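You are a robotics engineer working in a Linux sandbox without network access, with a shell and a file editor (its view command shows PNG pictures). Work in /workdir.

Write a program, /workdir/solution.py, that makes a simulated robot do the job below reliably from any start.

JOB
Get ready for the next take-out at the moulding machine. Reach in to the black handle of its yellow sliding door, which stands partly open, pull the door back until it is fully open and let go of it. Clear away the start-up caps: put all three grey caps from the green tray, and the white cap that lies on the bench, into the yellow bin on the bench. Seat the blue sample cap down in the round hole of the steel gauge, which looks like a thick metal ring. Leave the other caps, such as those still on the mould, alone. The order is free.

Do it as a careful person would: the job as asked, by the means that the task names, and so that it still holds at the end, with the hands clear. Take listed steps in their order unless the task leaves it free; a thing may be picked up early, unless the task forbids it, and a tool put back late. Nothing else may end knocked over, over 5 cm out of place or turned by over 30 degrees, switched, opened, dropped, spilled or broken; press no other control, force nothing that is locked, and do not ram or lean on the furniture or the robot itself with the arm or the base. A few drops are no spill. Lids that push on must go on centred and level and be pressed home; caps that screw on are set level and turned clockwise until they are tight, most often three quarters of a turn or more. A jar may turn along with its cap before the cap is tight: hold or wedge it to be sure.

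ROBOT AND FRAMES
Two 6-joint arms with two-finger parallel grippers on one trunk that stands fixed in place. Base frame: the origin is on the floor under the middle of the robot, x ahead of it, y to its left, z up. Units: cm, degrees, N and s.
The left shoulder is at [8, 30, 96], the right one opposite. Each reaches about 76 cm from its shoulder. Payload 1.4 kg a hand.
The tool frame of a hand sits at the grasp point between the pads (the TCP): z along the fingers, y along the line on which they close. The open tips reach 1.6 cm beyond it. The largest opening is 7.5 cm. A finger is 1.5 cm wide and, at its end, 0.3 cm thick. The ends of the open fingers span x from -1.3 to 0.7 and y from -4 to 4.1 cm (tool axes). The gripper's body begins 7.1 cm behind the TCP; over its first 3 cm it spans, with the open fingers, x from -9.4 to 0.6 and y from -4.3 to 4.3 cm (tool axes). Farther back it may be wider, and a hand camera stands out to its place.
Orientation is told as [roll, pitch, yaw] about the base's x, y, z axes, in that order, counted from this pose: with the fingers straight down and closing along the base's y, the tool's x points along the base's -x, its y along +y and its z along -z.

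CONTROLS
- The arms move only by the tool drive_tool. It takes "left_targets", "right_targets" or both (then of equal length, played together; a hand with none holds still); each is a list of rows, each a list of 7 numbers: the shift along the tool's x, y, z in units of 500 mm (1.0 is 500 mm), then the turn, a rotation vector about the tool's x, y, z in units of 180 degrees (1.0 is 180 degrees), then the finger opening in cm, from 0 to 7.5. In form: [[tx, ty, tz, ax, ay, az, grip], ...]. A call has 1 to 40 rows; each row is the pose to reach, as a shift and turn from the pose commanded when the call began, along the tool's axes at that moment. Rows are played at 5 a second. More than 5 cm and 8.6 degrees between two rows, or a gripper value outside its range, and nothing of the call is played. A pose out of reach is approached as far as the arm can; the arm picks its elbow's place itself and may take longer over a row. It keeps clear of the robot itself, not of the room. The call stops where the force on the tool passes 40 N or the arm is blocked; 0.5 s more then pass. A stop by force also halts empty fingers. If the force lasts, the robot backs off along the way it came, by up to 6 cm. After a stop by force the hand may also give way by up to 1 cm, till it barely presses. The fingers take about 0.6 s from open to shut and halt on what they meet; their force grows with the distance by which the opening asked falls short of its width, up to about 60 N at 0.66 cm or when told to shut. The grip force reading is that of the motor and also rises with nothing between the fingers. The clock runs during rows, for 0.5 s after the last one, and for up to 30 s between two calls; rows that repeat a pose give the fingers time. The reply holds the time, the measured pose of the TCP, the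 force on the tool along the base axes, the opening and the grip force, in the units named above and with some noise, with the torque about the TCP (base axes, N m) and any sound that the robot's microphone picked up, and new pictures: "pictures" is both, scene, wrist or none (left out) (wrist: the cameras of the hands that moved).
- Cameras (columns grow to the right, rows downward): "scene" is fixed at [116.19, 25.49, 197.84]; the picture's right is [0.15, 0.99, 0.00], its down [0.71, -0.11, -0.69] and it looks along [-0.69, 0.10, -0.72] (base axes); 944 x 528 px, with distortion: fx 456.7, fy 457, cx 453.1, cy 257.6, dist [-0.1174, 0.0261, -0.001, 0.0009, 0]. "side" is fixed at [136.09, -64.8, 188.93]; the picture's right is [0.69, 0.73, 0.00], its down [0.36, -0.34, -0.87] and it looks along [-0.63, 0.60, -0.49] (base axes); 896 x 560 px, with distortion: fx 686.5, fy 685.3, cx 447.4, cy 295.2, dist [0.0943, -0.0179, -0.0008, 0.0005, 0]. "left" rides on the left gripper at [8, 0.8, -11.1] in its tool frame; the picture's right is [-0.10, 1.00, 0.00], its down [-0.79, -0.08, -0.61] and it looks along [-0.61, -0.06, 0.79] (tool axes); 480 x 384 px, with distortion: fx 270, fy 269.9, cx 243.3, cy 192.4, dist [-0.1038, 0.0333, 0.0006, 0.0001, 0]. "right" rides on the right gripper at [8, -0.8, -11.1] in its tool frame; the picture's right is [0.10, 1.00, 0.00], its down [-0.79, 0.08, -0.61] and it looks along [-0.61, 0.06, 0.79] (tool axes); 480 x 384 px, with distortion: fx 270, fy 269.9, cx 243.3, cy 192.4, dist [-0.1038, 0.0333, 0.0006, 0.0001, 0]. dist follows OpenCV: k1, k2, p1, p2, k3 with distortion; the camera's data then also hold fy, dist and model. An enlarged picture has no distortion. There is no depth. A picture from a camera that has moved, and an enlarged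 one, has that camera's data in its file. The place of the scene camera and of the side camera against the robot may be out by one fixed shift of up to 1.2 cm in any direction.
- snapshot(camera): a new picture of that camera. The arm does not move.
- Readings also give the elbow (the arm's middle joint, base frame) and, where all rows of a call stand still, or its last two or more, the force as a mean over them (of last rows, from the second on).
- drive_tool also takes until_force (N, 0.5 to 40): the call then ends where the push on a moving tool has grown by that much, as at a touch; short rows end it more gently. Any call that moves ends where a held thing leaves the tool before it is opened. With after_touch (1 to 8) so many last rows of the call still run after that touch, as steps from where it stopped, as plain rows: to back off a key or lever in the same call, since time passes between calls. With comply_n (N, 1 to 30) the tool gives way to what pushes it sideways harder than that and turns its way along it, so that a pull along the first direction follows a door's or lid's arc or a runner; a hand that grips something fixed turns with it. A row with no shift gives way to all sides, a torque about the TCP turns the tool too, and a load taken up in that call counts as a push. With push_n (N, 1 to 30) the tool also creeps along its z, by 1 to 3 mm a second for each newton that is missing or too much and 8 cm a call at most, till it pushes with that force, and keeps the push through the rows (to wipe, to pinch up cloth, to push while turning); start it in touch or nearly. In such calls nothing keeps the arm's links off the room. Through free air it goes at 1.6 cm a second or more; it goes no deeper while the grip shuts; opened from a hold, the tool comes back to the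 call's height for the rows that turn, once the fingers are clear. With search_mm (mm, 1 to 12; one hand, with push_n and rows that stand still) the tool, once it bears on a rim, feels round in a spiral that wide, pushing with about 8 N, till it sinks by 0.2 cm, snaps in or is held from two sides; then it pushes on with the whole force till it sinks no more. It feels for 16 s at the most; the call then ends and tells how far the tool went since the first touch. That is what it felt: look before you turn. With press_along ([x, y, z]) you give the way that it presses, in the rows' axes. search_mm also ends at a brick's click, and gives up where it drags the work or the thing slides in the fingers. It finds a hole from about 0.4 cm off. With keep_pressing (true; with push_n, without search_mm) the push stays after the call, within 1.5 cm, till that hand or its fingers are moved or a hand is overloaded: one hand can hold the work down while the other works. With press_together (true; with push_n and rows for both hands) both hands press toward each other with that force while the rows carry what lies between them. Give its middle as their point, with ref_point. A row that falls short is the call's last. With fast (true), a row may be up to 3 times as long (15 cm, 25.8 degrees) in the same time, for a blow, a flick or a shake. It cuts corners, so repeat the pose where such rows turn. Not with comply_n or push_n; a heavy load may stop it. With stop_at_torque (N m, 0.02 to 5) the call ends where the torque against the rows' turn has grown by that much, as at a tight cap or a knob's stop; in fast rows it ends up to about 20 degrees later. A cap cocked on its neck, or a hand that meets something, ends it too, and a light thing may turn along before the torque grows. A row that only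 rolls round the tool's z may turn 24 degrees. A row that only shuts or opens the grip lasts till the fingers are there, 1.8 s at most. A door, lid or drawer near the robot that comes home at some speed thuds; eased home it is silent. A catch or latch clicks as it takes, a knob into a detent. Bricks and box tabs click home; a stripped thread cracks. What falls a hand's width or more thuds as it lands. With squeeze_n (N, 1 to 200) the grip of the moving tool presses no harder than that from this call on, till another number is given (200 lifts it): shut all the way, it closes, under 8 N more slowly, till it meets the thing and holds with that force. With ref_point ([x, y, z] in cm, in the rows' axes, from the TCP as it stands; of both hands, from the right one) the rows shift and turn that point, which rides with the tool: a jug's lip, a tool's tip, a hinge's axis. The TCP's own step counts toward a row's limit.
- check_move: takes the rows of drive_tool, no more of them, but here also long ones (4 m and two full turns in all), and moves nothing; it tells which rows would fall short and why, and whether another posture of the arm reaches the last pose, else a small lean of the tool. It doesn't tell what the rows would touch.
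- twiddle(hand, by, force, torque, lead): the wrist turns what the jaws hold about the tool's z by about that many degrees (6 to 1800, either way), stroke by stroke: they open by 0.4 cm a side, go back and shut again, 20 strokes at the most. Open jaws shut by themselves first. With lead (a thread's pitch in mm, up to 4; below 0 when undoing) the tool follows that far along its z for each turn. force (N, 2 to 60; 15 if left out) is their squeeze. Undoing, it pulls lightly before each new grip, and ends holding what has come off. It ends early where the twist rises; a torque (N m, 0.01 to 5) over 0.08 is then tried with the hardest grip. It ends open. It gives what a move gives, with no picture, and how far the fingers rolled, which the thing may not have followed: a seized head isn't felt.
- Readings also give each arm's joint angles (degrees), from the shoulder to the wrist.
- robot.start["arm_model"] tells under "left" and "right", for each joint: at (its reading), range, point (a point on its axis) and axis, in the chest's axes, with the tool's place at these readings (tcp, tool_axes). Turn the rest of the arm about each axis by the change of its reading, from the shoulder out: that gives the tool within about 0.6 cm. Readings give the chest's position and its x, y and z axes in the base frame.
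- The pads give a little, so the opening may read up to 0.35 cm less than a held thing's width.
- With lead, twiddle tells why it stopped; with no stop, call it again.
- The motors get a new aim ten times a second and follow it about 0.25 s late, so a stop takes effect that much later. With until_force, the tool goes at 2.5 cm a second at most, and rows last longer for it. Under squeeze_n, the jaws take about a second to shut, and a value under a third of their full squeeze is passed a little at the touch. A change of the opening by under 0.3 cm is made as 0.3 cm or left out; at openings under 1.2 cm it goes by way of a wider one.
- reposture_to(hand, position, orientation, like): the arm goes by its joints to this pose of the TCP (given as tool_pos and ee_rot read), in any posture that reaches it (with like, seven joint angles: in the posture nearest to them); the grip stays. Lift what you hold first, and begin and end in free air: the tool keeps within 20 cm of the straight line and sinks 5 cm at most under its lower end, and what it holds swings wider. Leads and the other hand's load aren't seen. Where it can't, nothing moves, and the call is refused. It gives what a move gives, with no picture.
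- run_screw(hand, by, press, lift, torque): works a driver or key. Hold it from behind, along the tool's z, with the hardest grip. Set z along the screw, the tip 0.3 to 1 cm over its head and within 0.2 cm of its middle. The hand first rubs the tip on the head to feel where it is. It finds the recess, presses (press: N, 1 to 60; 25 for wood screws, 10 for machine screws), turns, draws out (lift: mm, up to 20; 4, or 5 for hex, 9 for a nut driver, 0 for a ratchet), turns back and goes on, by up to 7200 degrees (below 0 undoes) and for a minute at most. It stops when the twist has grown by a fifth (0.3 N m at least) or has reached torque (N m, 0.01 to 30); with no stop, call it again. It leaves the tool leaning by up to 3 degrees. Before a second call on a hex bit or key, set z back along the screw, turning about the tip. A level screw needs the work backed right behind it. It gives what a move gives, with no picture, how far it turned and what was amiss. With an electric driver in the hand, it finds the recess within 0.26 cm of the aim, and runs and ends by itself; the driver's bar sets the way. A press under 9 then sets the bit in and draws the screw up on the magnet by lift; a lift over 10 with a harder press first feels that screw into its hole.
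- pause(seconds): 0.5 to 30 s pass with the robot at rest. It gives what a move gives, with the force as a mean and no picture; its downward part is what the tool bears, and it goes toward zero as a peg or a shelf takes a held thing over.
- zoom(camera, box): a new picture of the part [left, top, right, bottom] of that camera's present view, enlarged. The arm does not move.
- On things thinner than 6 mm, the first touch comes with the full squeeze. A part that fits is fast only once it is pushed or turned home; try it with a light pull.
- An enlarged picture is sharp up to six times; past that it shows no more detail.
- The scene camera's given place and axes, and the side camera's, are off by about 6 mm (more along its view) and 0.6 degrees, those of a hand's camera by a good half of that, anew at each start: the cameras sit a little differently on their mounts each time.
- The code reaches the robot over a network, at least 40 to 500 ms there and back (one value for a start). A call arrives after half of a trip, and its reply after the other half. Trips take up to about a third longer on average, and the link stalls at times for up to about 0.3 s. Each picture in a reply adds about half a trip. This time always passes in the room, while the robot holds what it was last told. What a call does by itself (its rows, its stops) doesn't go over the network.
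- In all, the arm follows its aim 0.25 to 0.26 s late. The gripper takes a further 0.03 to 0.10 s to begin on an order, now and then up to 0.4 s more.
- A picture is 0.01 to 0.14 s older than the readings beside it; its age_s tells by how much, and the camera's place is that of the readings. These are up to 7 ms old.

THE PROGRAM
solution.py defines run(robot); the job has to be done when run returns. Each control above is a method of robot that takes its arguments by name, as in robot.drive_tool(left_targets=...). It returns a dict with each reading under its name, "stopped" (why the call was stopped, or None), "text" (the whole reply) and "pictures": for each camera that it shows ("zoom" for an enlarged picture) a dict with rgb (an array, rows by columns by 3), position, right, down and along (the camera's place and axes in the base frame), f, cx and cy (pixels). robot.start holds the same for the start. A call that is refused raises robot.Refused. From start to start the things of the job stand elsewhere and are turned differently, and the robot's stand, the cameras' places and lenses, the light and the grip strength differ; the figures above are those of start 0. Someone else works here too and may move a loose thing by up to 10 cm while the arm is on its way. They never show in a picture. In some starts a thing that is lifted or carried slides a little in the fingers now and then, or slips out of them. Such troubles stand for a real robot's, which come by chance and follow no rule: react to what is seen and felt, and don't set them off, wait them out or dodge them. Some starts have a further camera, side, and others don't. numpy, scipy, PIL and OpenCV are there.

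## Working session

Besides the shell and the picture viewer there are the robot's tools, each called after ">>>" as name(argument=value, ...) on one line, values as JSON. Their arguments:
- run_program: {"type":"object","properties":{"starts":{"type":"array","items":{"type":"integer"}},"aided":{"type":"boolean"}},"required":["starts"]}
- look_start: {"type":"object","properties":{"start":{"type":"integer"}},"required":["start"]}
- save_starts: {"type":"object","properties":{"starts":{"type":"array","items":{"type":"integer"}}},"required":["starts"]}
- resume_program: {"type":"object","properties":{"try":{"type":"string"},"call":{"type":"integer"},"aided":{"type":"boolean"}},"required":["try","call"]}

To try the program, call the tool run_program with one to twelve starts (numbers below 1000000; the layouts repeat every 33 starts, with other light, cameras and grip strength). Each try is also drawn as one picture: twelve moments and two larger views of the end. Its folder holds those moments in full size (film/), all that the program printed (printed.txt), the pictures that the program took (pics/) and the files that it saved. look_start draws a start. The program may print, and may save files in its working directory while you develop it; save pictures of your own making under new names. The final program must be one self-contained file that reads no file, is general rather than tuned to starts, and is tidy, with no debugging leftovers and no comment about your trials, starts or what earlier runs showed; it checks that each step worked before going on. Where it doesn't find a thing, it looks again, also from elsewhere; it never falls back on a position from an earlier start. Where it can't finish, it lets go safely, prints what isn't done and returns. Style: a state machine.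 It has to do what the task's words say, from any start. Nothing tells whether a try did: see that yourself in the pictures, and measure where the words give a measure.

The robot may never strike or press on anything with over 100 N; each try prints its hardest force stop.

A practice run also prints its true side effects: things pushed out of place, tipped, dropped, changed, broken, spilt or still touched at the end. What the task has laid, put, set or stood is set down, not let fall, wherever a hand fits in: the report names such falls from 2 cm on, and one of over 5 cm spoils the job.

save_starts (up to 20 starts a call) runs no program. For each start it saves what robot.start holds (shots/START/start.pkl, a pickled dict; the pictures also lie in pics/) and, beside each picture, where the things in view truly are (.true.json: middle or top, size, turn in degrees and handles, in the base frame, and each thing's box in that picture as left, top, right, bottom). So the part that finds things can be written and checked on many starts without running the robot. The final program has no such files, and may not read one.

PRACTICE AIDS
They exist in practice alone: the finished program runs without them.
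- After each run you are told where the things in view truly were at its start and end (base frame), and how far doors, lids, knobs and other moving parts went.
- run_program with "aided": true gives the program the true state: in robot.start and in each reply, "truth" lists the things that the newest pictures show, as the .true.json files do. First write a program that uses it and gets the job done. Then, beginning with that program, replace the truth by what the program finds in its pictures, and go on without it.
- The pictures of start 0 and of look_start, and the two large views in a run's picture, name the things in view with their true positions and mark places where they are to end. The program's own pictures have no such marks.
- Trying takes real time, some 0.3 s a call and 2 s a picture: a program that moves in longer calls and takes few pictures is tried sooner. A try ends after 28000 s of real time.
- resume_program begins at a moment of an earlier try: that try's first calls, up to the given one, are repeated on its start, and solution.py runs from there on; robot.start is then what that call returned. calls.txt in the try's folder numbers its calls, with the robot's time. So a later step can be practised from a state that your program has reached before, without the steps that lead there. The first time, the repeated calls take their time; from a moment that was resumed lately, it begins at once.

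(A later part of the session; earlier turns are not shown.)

View /workdir/v/sheet0.png

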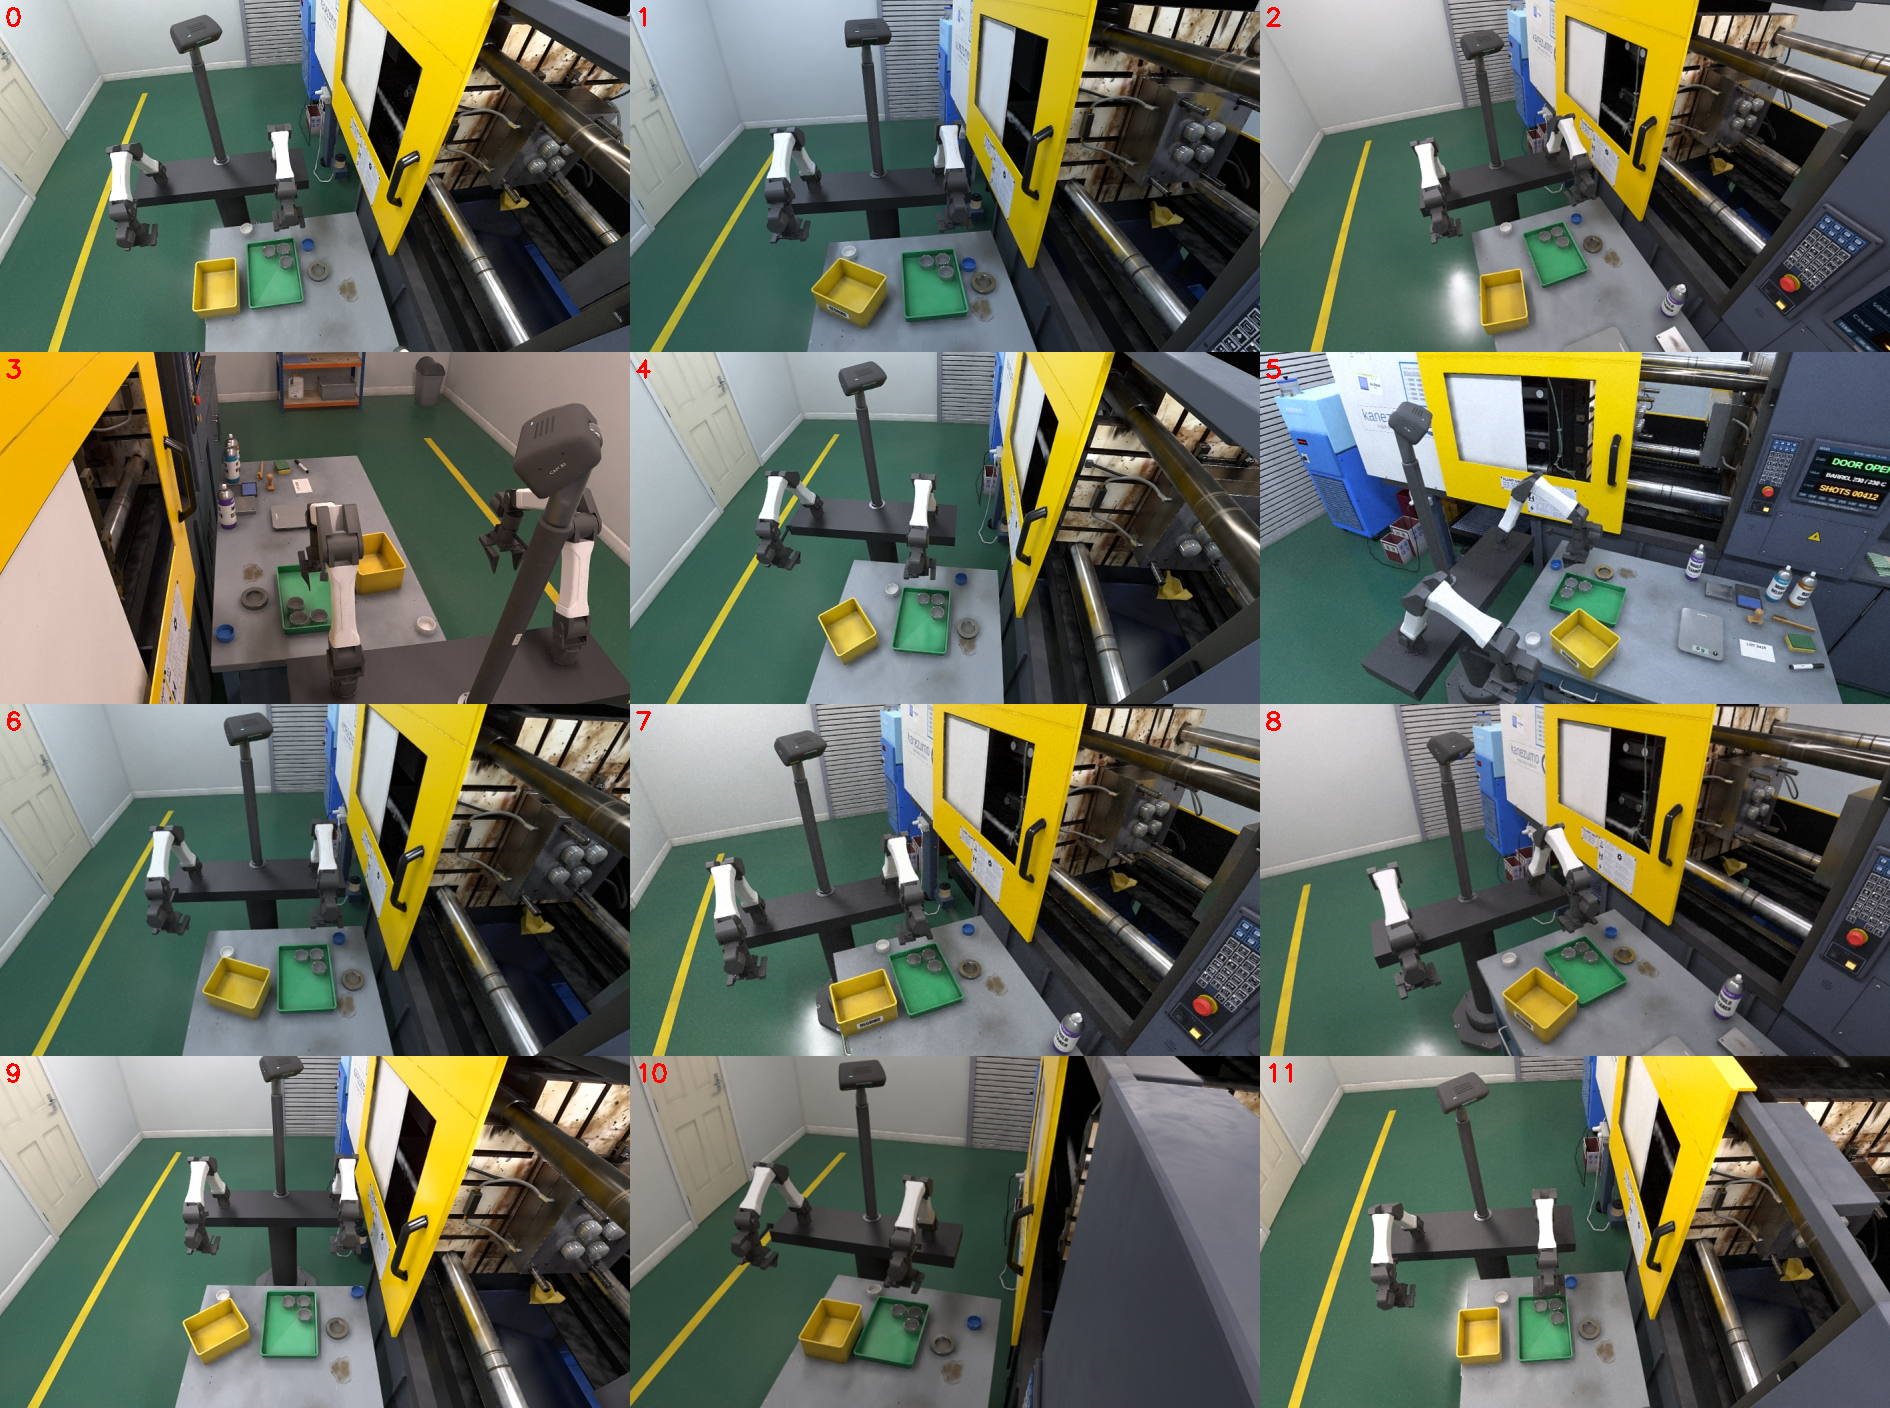

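View /workdir/v/sheet1.png

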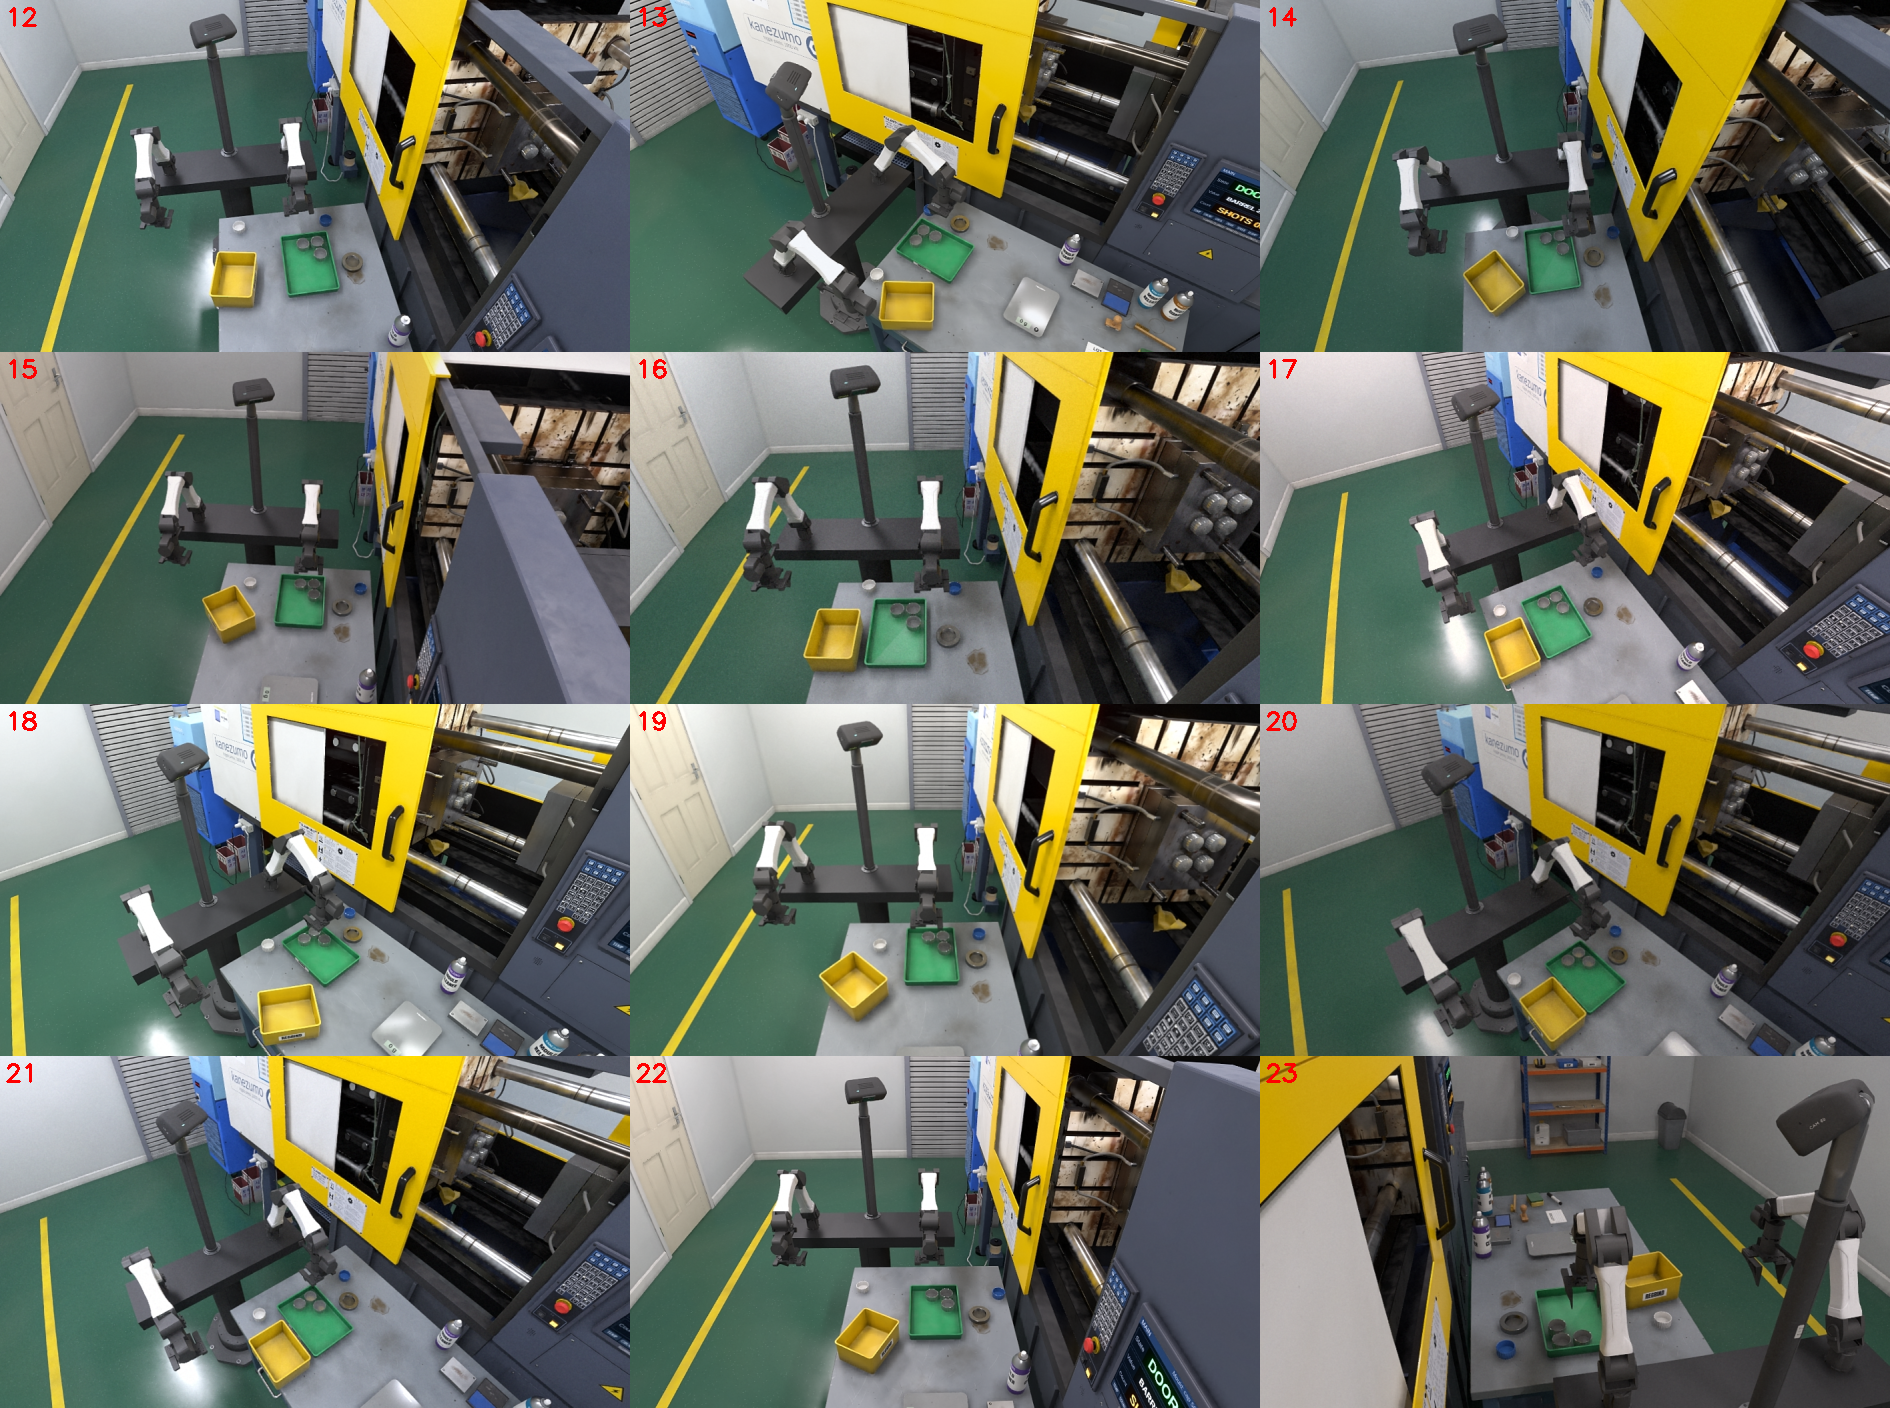

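View /workdir/v/sheet2.png

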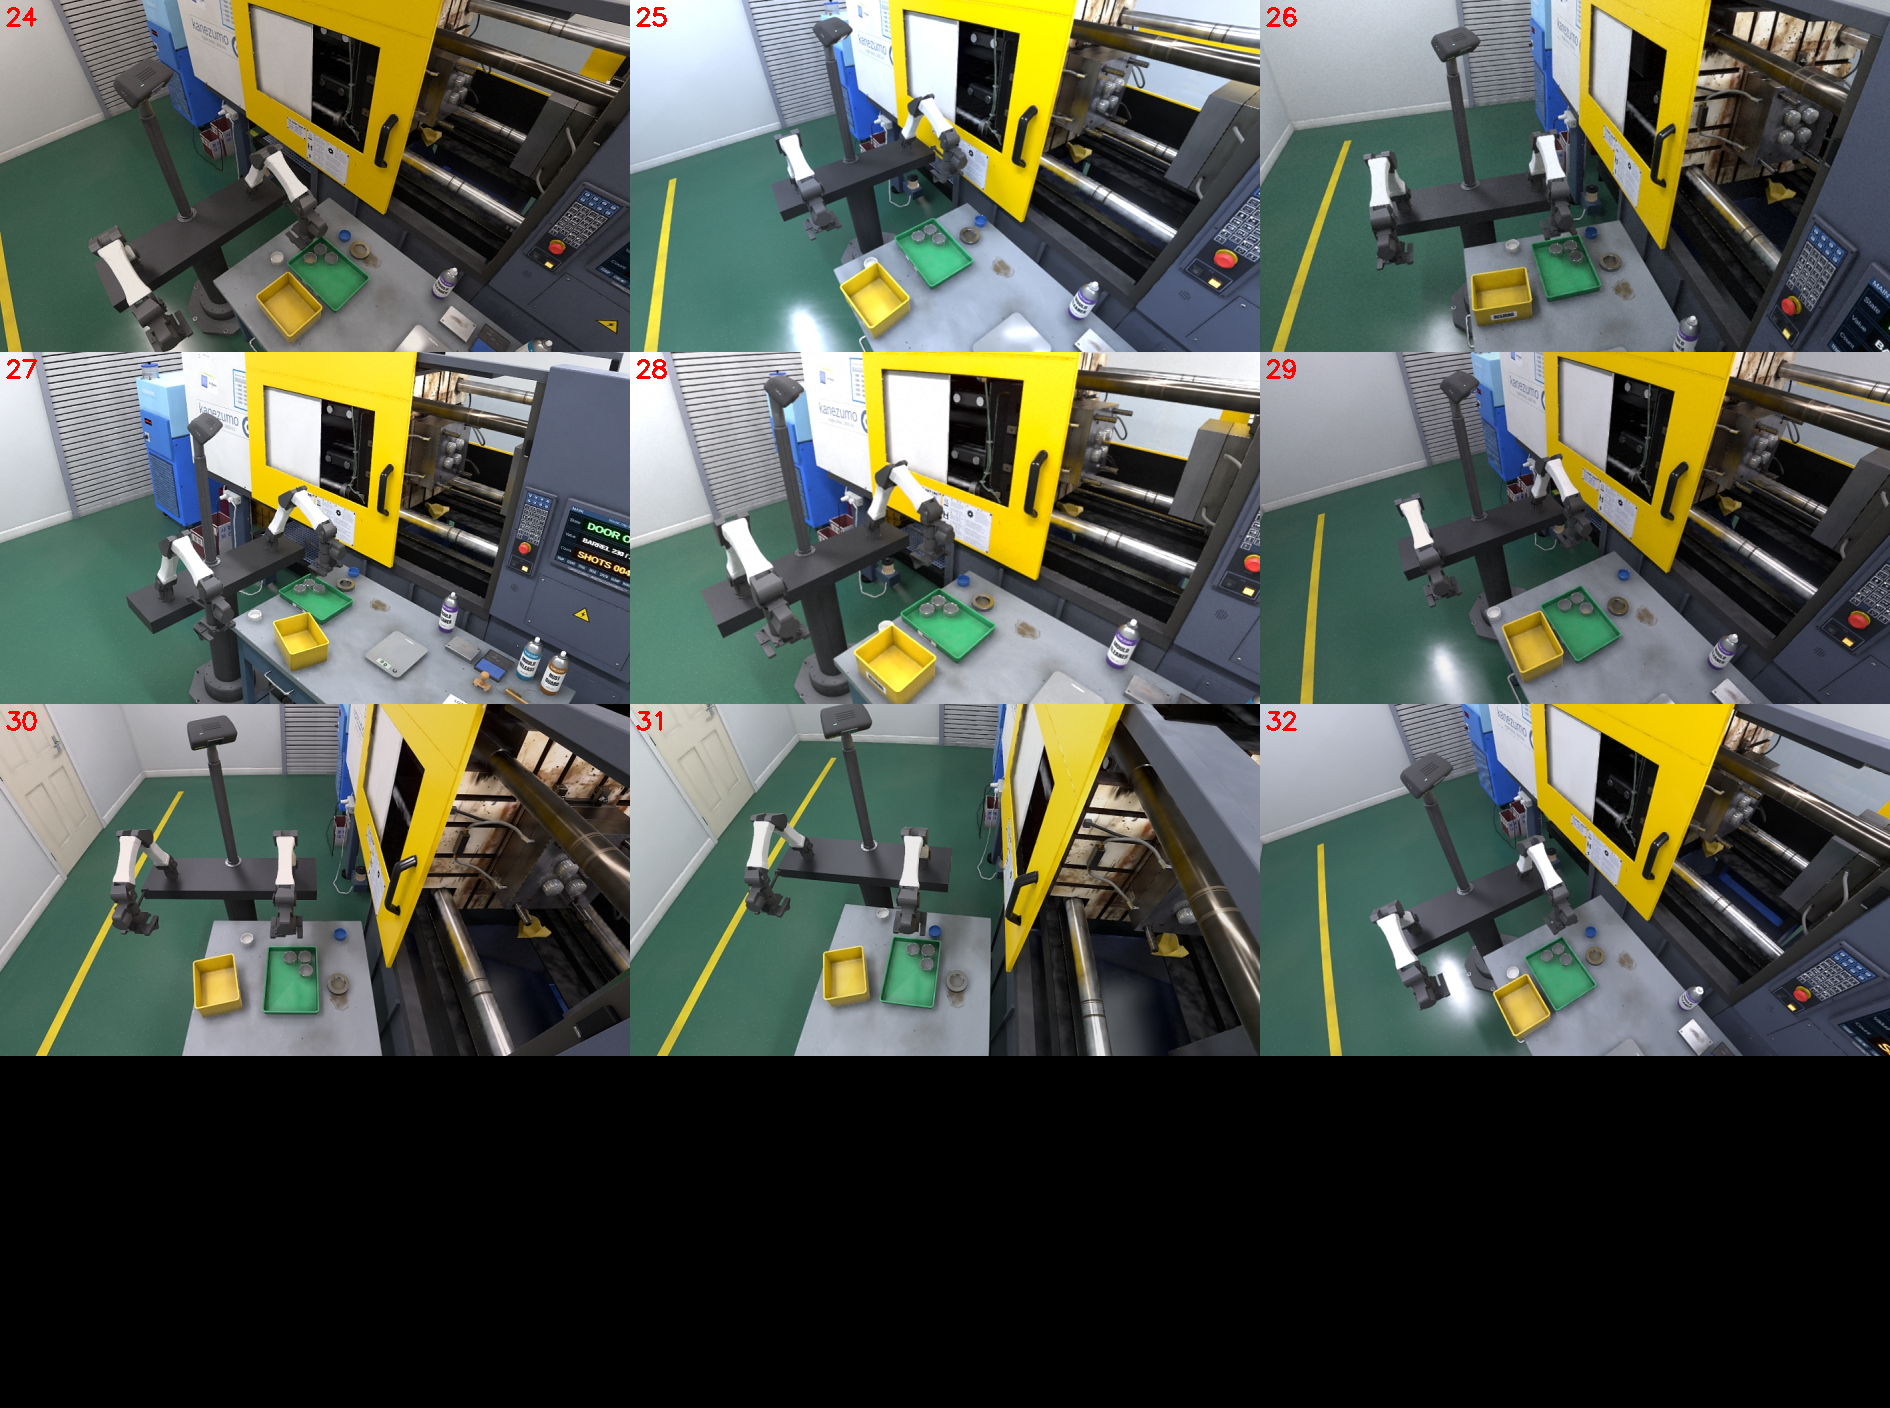

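```bash
cd /workdir; python3 -c "
import cv2,numpy as np
ims=[cv2.resize(cv2.imread(f'shots/{s}/pics/000_side.png'),(320,200),interpolation=cv2.INTER_AREA) for s in range(33)]
for i,im in enumerate(ims): cv2.putText(im,str(i),(5,25),0,0.8,(0,0,255),2)
while len(ims)<36: ims.append(ims[0]*0)
cv2.imwrite(f'v/sides.png',np.vstack([np.hstack(ims[i*6:i*6+6]) for i in range(6)]))
ims=[cv2.imread(f'shots/{s}/pics/000_left.png') for s in [0,3,5,8,11,13,19,27]]
cv2.imwrite(f'v/lefts.png',np.vstack([np.hstack(ims[i*4:i*4+4]) for i in range(2)]))
im=cv2.imread('shots/0/pics/000_left.png'); cv2.imwrite('v/l0.png',cv2.resize(im,None,fx=2.5,fy=2.5,interpolation=cv2.INTER_CUBIC))
"
```

```text
(no output)
```

View /workdir/v/sides.png

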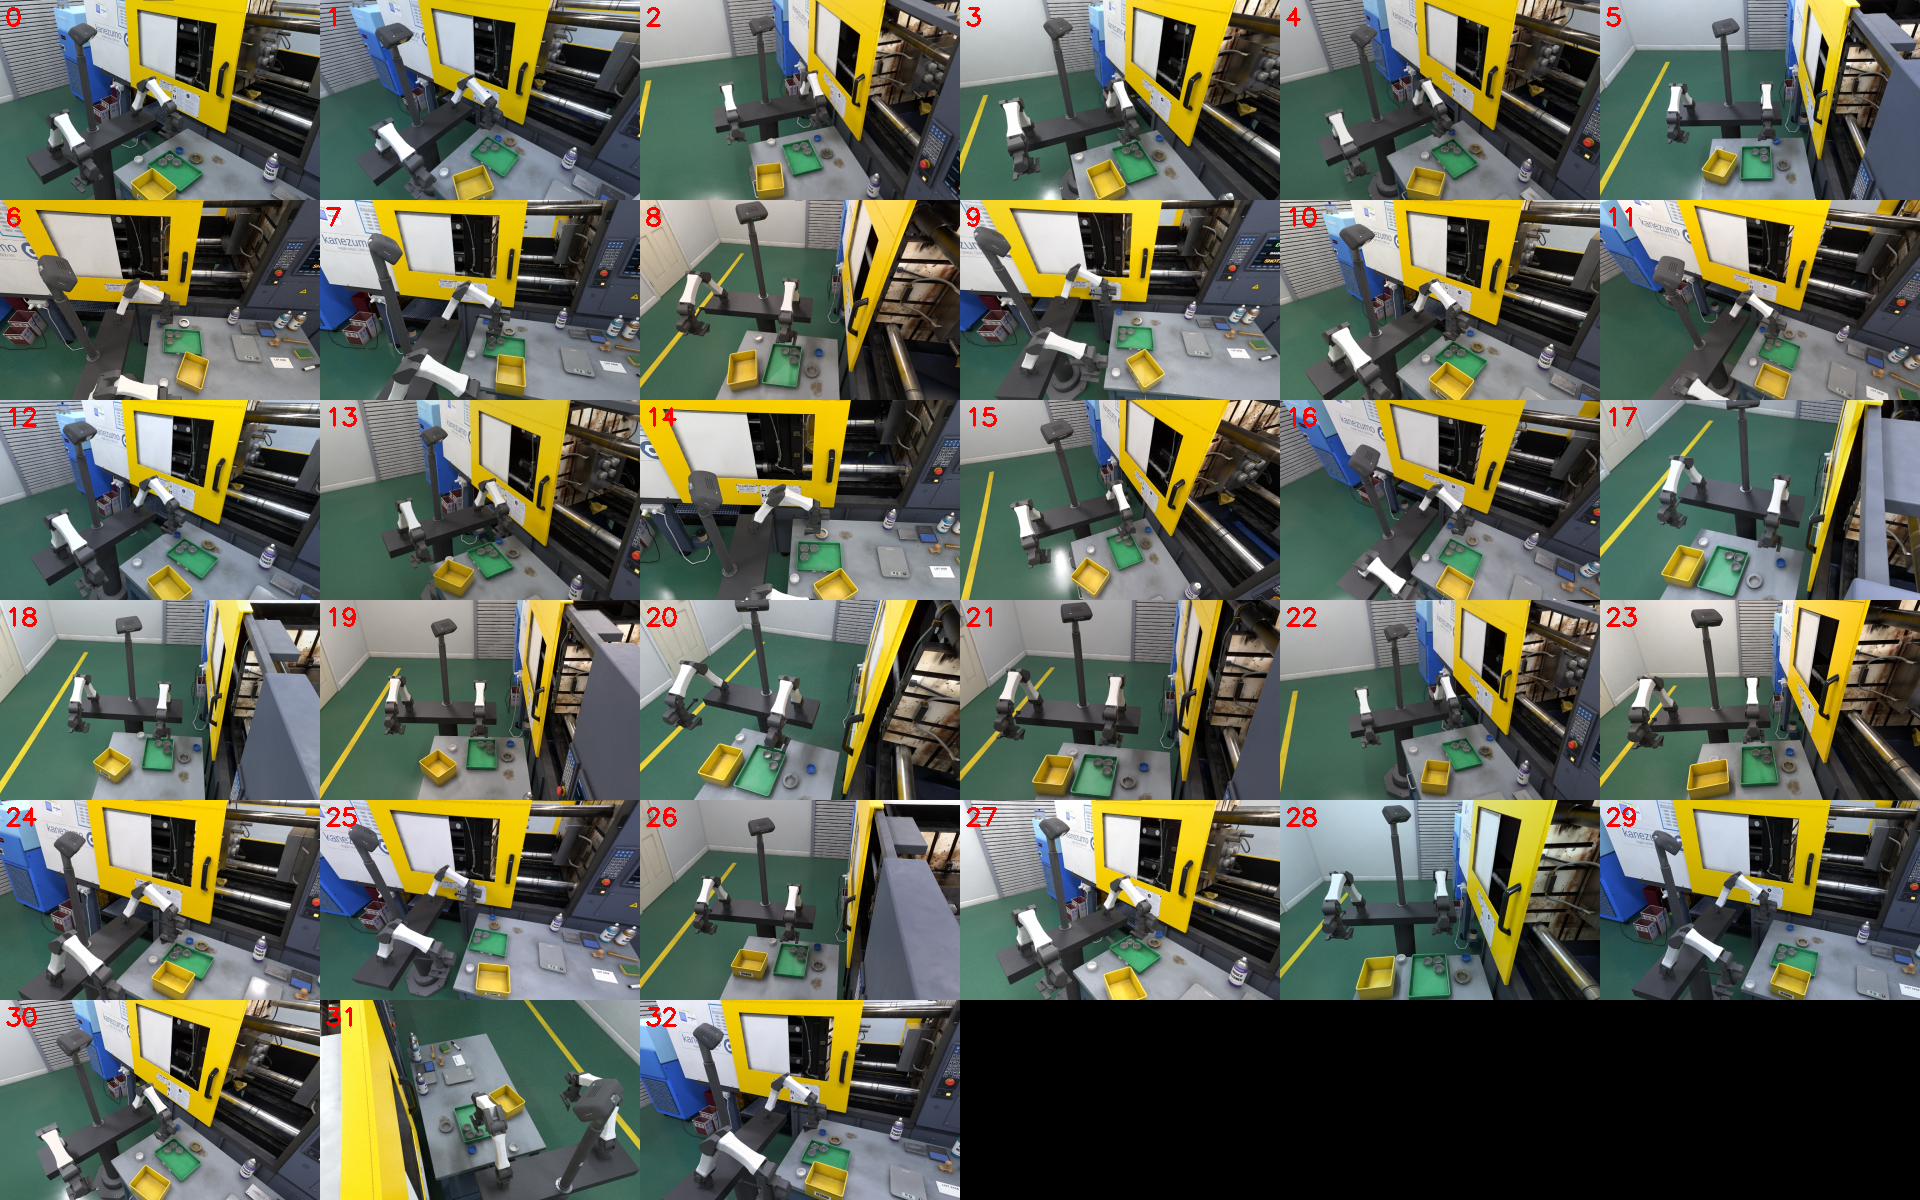

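View /workdir/v/lefts.png

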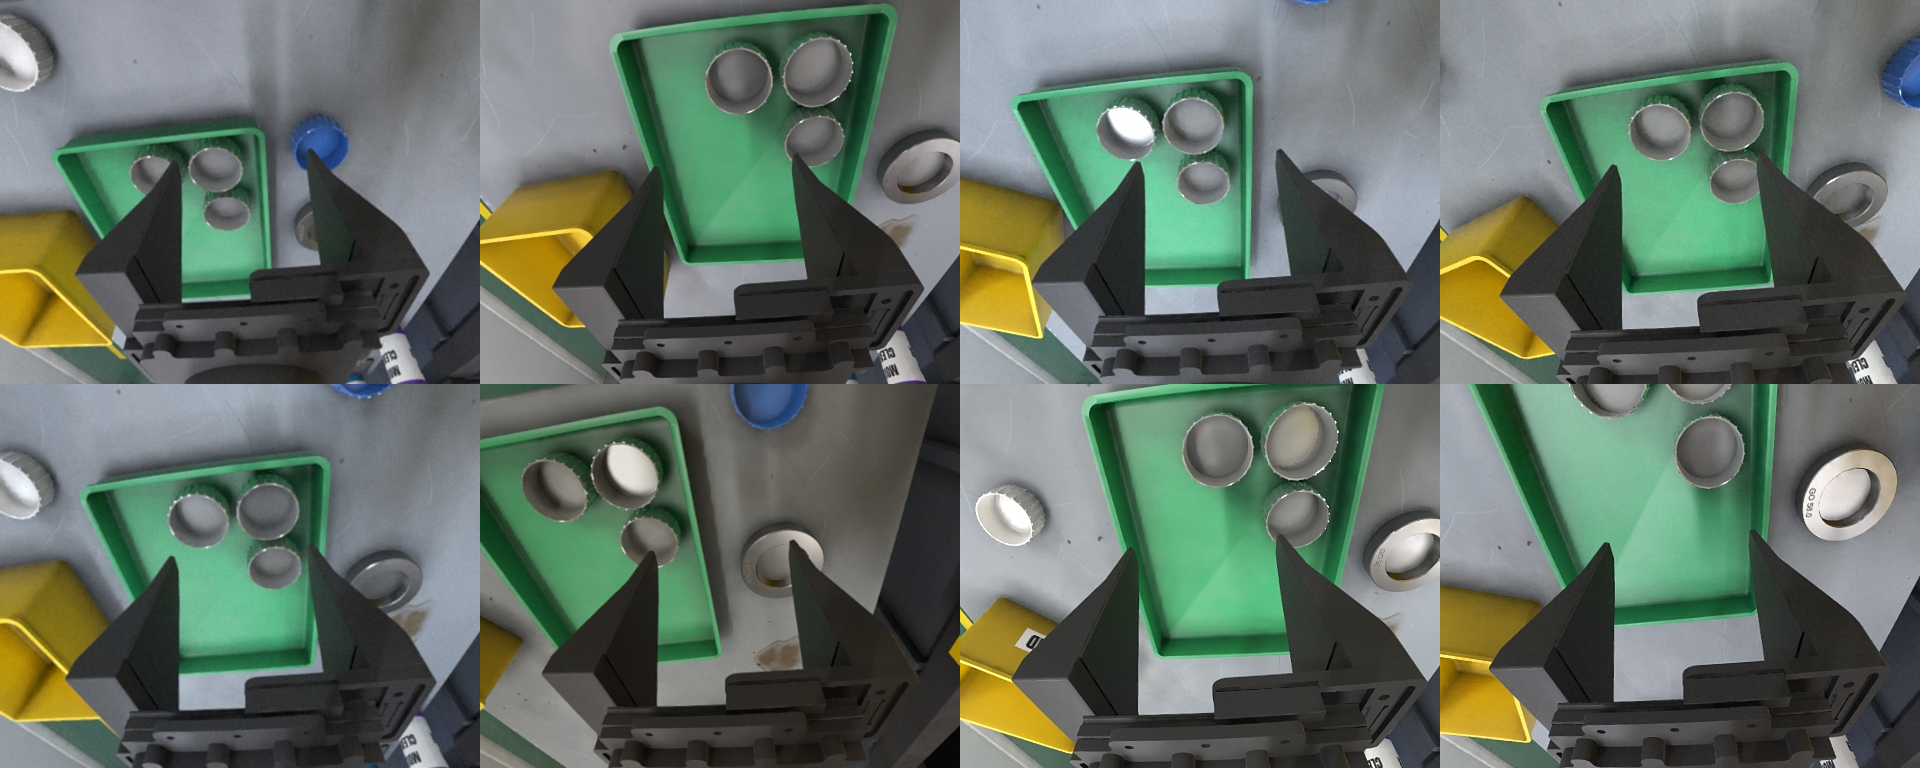

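```bash
cd /workdir; cat > solution.py <<'E'
import numpy as np, cv2, pickle, time, os
from scipy.spatial.transform import Rotation as Rot
R0=np.diag([-1.,1,-1])
def pose(r,h):
    return np.array(r[h+'_tool_pos'],float), Rot.from_euler('xyz',r[h+'_ee_rot'],degrees=True).as_matrix()@R0
def proj(c,P):
    P=np.atleast_2d(P)-c['position']; x=P@c['right'];y=P@c['down'];z=P@c['along']
    x/=z;y/=z
    if 'dist' in c:
        k1,k2,p1,p2,k3=c['dist'];r2=x*x+y*y;g=1+k1*r2+k2*r2*r2
        x,y=x*g+2*p1*x*y+p2*(r2+2*x*x),y*g+p1*(r2+2*y*y)+2*p2*x*y
    return np.c_[c['f']*x+c['cx'],c.get('fy',c['f'])*y+c['cy']]
LOG=[]
def run(robot):
    print(os.getcwd(), os.cpu_count(), cv2.__version__)
    st={'r':robot.start}
    def note(r,tag):
        LOG.append((tag,r)); print('---',tag); print(r['text'])
        return r
    def go(h,p,R,g,**kw):
        p0,Ra=pose(st['r'],h)
        d=Ra.T@(np.array(p)-p0); w=Rot.from_matrix(Ra.T@R).as_rotvec(degrees=True)
        n=int(max(np.linalg.norm(d)/3,np.linalg.norm(w)/6))+1
        rows=[list(d*(i+1)/n/50)+list(w*(i+1)/n/180)+[g] for i in range(n)]
        rows+=[rows[-1]]*2
        st['r']=note(robot.drive_tool(**{h+'_targets':rows},**kw),'go')
    def zoom(cam,P,size):
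        c=robot.start['pictures'][cam]; u=proj(c,np.array(P,float))[0]
        s=size*c['f']/((np.array(P)-c['position'])@c['along'])/2
        r=robot.zoom(camera=cam,box=[int(u[0]-s),int(u[1]-s),int(u[0]+s),int(u[1]+s)])
        note(r,'zoom '+cam); print(list(r.keys())); print({k:(v.shape if k=='rgb' else v) for k,v in r['pictures']['zoom'].items()})
    T={t['name']:t for t in robot.start['truth']}
    print(robot.start['truth'])
    H=T['yellow safety door']['handles'][0]
    zoom('scene',H,40); zoom('side',H,40)
    zoom('scene',T['cup gauge']['centre'],25); zoom('side',T['cup gauge']['centre'],25)
    r=robot.zoom(camera='left',box=[120,80,360,272]); note(r,'zl'); print({k:(v.shape if k=='rgb' else v) for k,v in r['pictures']['zoom'].items()})
    for yaw,pitch,g in [(0,0,7.5),(90,0,7.5),(90,-45,7.5),(0,-45,7.5),(0,-45,0),(-90,-45,3)]:
        R=Rot.from_euler('y',pitch,degrees=True).as_matrix()@Rot.from_euler('z',yaw,degrees=True).as_matrix()@R0
        go('right',[45,-30,100],R,g,pictures='wrist')
        p,Rm=pose(st['r'],'right')
        zoom('scene',p-8*Rm[:,2],36); zoom('side',p-8*Rm[:,2],36)
    pickle.dump(LOG,open('log.pkl','wb'))
E
```

```text
(no output)
```

>>> run_program(starts=[0], aided=true)

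```text
start 0: the program ran to its end; ended at 19 s after 23 calls; force stops 0; side effects: none; picture: runs/003_start0/film.png
truly, at the start (base frame, cm): yellow safety door middle [6.4, 70.6, 151.0], slid to 50.0 (shut 0.0, open 82.0); ribbed cap middle [47.0, 26.9, 75.7], turned 0.0 degrees; yellow regrind bin middle [62.6, -1.3, 79.0], turned 0.0 degrees; ribbed cap middle [53.5, 27.2, 75.7], turned 40.0 degrees; ribbed cap middle [47.2, 20.4, 75.7], turned 80.0 degrees; ribbed cap middle [46.0, 38.0, 75.3], turned 68.0 degrees; bore of the cup gauge top [59.0, 40.4, 74.4], turned 0.0 degrees; ribbed cap middle [33.7, 10.9, 75.3], turned 164.0 degrees; green cap tray middle [57.0, 21.4, 75.7], turned 0.0 degrees; cup gauge middle [59.0, 40.4, 75.0], turned 0.0 degrees; left bench drawer middle [65.0, 8.3, 61.6], slid to 0.0 (shut 0.0, open 36.0)
truly, at the end (base frame, cm): yellow safety door middle [6.4, 70.6, 151.0], slid to 50.0 (shut 0.0, open 82.0); ribbed cap middle [47.0, 26.9, 75.7], turned 0.0 degrees; yellow regrind bin middle [62.6, -1.3, 79.0], turned 0.0 degrees; ribbed cap middle [53.5, 27.2, 75.7], turned 40.0 degrees; ribbed cap middle [47.2, 20.4, 75.7], turned 80.0 degrees; ribbed cap middle [46.0, 38.0, 75.3], turned 68.0 degrees; bore of the cup gauge top [59.0, 40.4, 74.4], turned 0.0 degrees; ribbed cap middle [33.7, 10.9, 75.3], turned 164.0 degrees; green cap tray middle [57.0, 21.4, 75.7], turned 0.0 degrees; cup gauge middle [59.0, 40.4, 75.0], turned 0.0 degrees; left bench drawer middle [65.0, 8.3, 61.6], slid to 0.0 (shut 0.0, open 36.0)
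truly, parts that move: yellow safety door slides from 0 (shut) to 820 (open) mm: 500 at the start, 500 to 500 on the way, 500 at the end; left bench drawer slides from 0 (shut) to 360 (open) mm: 0 at the start, 0 to 0 on the way, 0 at the end
[1.0, 0.0, 0.0], [0.0, 1.0, 0.0], [0.0, 0.0, 1.0]]
--- zoom scene
3.35 times; it has an f, cx and cy of its own
['stopped', 'text', '3.35 times; it has an f, cx and cy of its own', 'truth', 'pictures']
{'position': array([116.19,  25.49, 197.84]), 'right': array([0.1501, 0.9887, 0.    ]), 'down': array([ 0.7128, -0.1082, -0.693 ]), 'along': array([-0.6852,  0.104 , -0.7209]), 'f': 1531.2, 'cx': 1385.2, 'cy': 51.2, 'age_s': 0.114, 'rgb': (523, 944, 3)}
--- zoom side
2.83 times; it has an f, cx and cy of its own
['stopped', 'text', '2.83 times; it has an f, cx and cy of its own', 'truth', 'pictures']
{'position': array([136.09, -64.8 , 188.93]), 'right': array([0.6883, 0.7254, 0.    ]), 'down': array([ 0.3572, -0.339 , -0.8703]), 'along': array([-0.6313,  0.5991, -0.4925]), 'f': 1944.9, 'cx': 1101.4, 'cy': -130.6, 'age_s': 0.121, 'rgb': (563, 896, 3)}
--- go
time: 19.0
left_tool_pos: [39.67, 30.15, 88.52]
left_ee_rot: [0.5, 0.0, -0.3]
left_wrist_force: [1.2, -0.8, -0.2]
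left_mean force: [-0.01, -0.19, 0.0]
left_wrist_torque: [0.02, -0.01, 0.03]
left_finger_gap: 7.5
left_finger_force: 0.0
left_joint angles: [0.0, 26.6, 0.0, 93.3, 60.0, 90.5, -0.3]
left_elbow: [19.8, 30.0, 119.61]
right_tool_pos: [45.18, -30.06, 99.82]
right_ee_rot: [44.3, 0.0, -90.0]
right_wrist_force: [3.7, -0.5, 1.1]
right_mean force: [4.49, -0.12, 1.57]
right_wrist_torque: [-0.04, 0.06, 0.02]
right_finger_gap: 3.0
right_finger_force: 0.0
right_joint angles: [-9.2, -8.6, 0.0, 123.9, 20.7, 83.6, 83.4]
right_elbow: [4.09, -29.68, 122.08]
right joints allow a turn about the tool's z of: [30.0, -210.0]
chest position: [0.0, 0.01, 96.03]
chest axes: [[1.0, 0.0, 0.0], [0.0, 1.0, 0.0], [0.0, 0.0, 1.0]]
--- zoom scene
3.35 times; it has an f, cx and cy of its own
['stopped', 'text', '3.35 times; it has an f, cx and cy of its own', 'truth', 'pictures']
{'position': array([116.19,  25.49, 197.84]), 'right': array([0.1501, 0.9887, 0.    ]), 'down': array([ 0.7128, -0.1082, -0.693 ]), 'along': array([-0.6852,  0.104 , -0.7209]), 'f': 1531.2, 'cx': 1385.4, 'cy': 47.7, 'age_s': 0.132, 'rgb': (523, 944, 3)}
--- zoom side
2.83 times; it has an f, cx and cy of its own
['stopped', 'text', '2.83 times; it has an f, cx and cy of its own', 'truth', 'pictures']
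{'position': array([136.09, -64.8 , 188.93]), 'right': array([0.6883, 0.7254, 0.    ]), 'down': array([ 0.3572, -0.339 , -0.8703]), 'along': array([-0.6313,  0.5991, -0.4925]), 'f': 1944.9, 'cx': 1098.7, 'cy': -133.4, 'age_s': 0.11, 'rgb': (563, 896, 3)}
```

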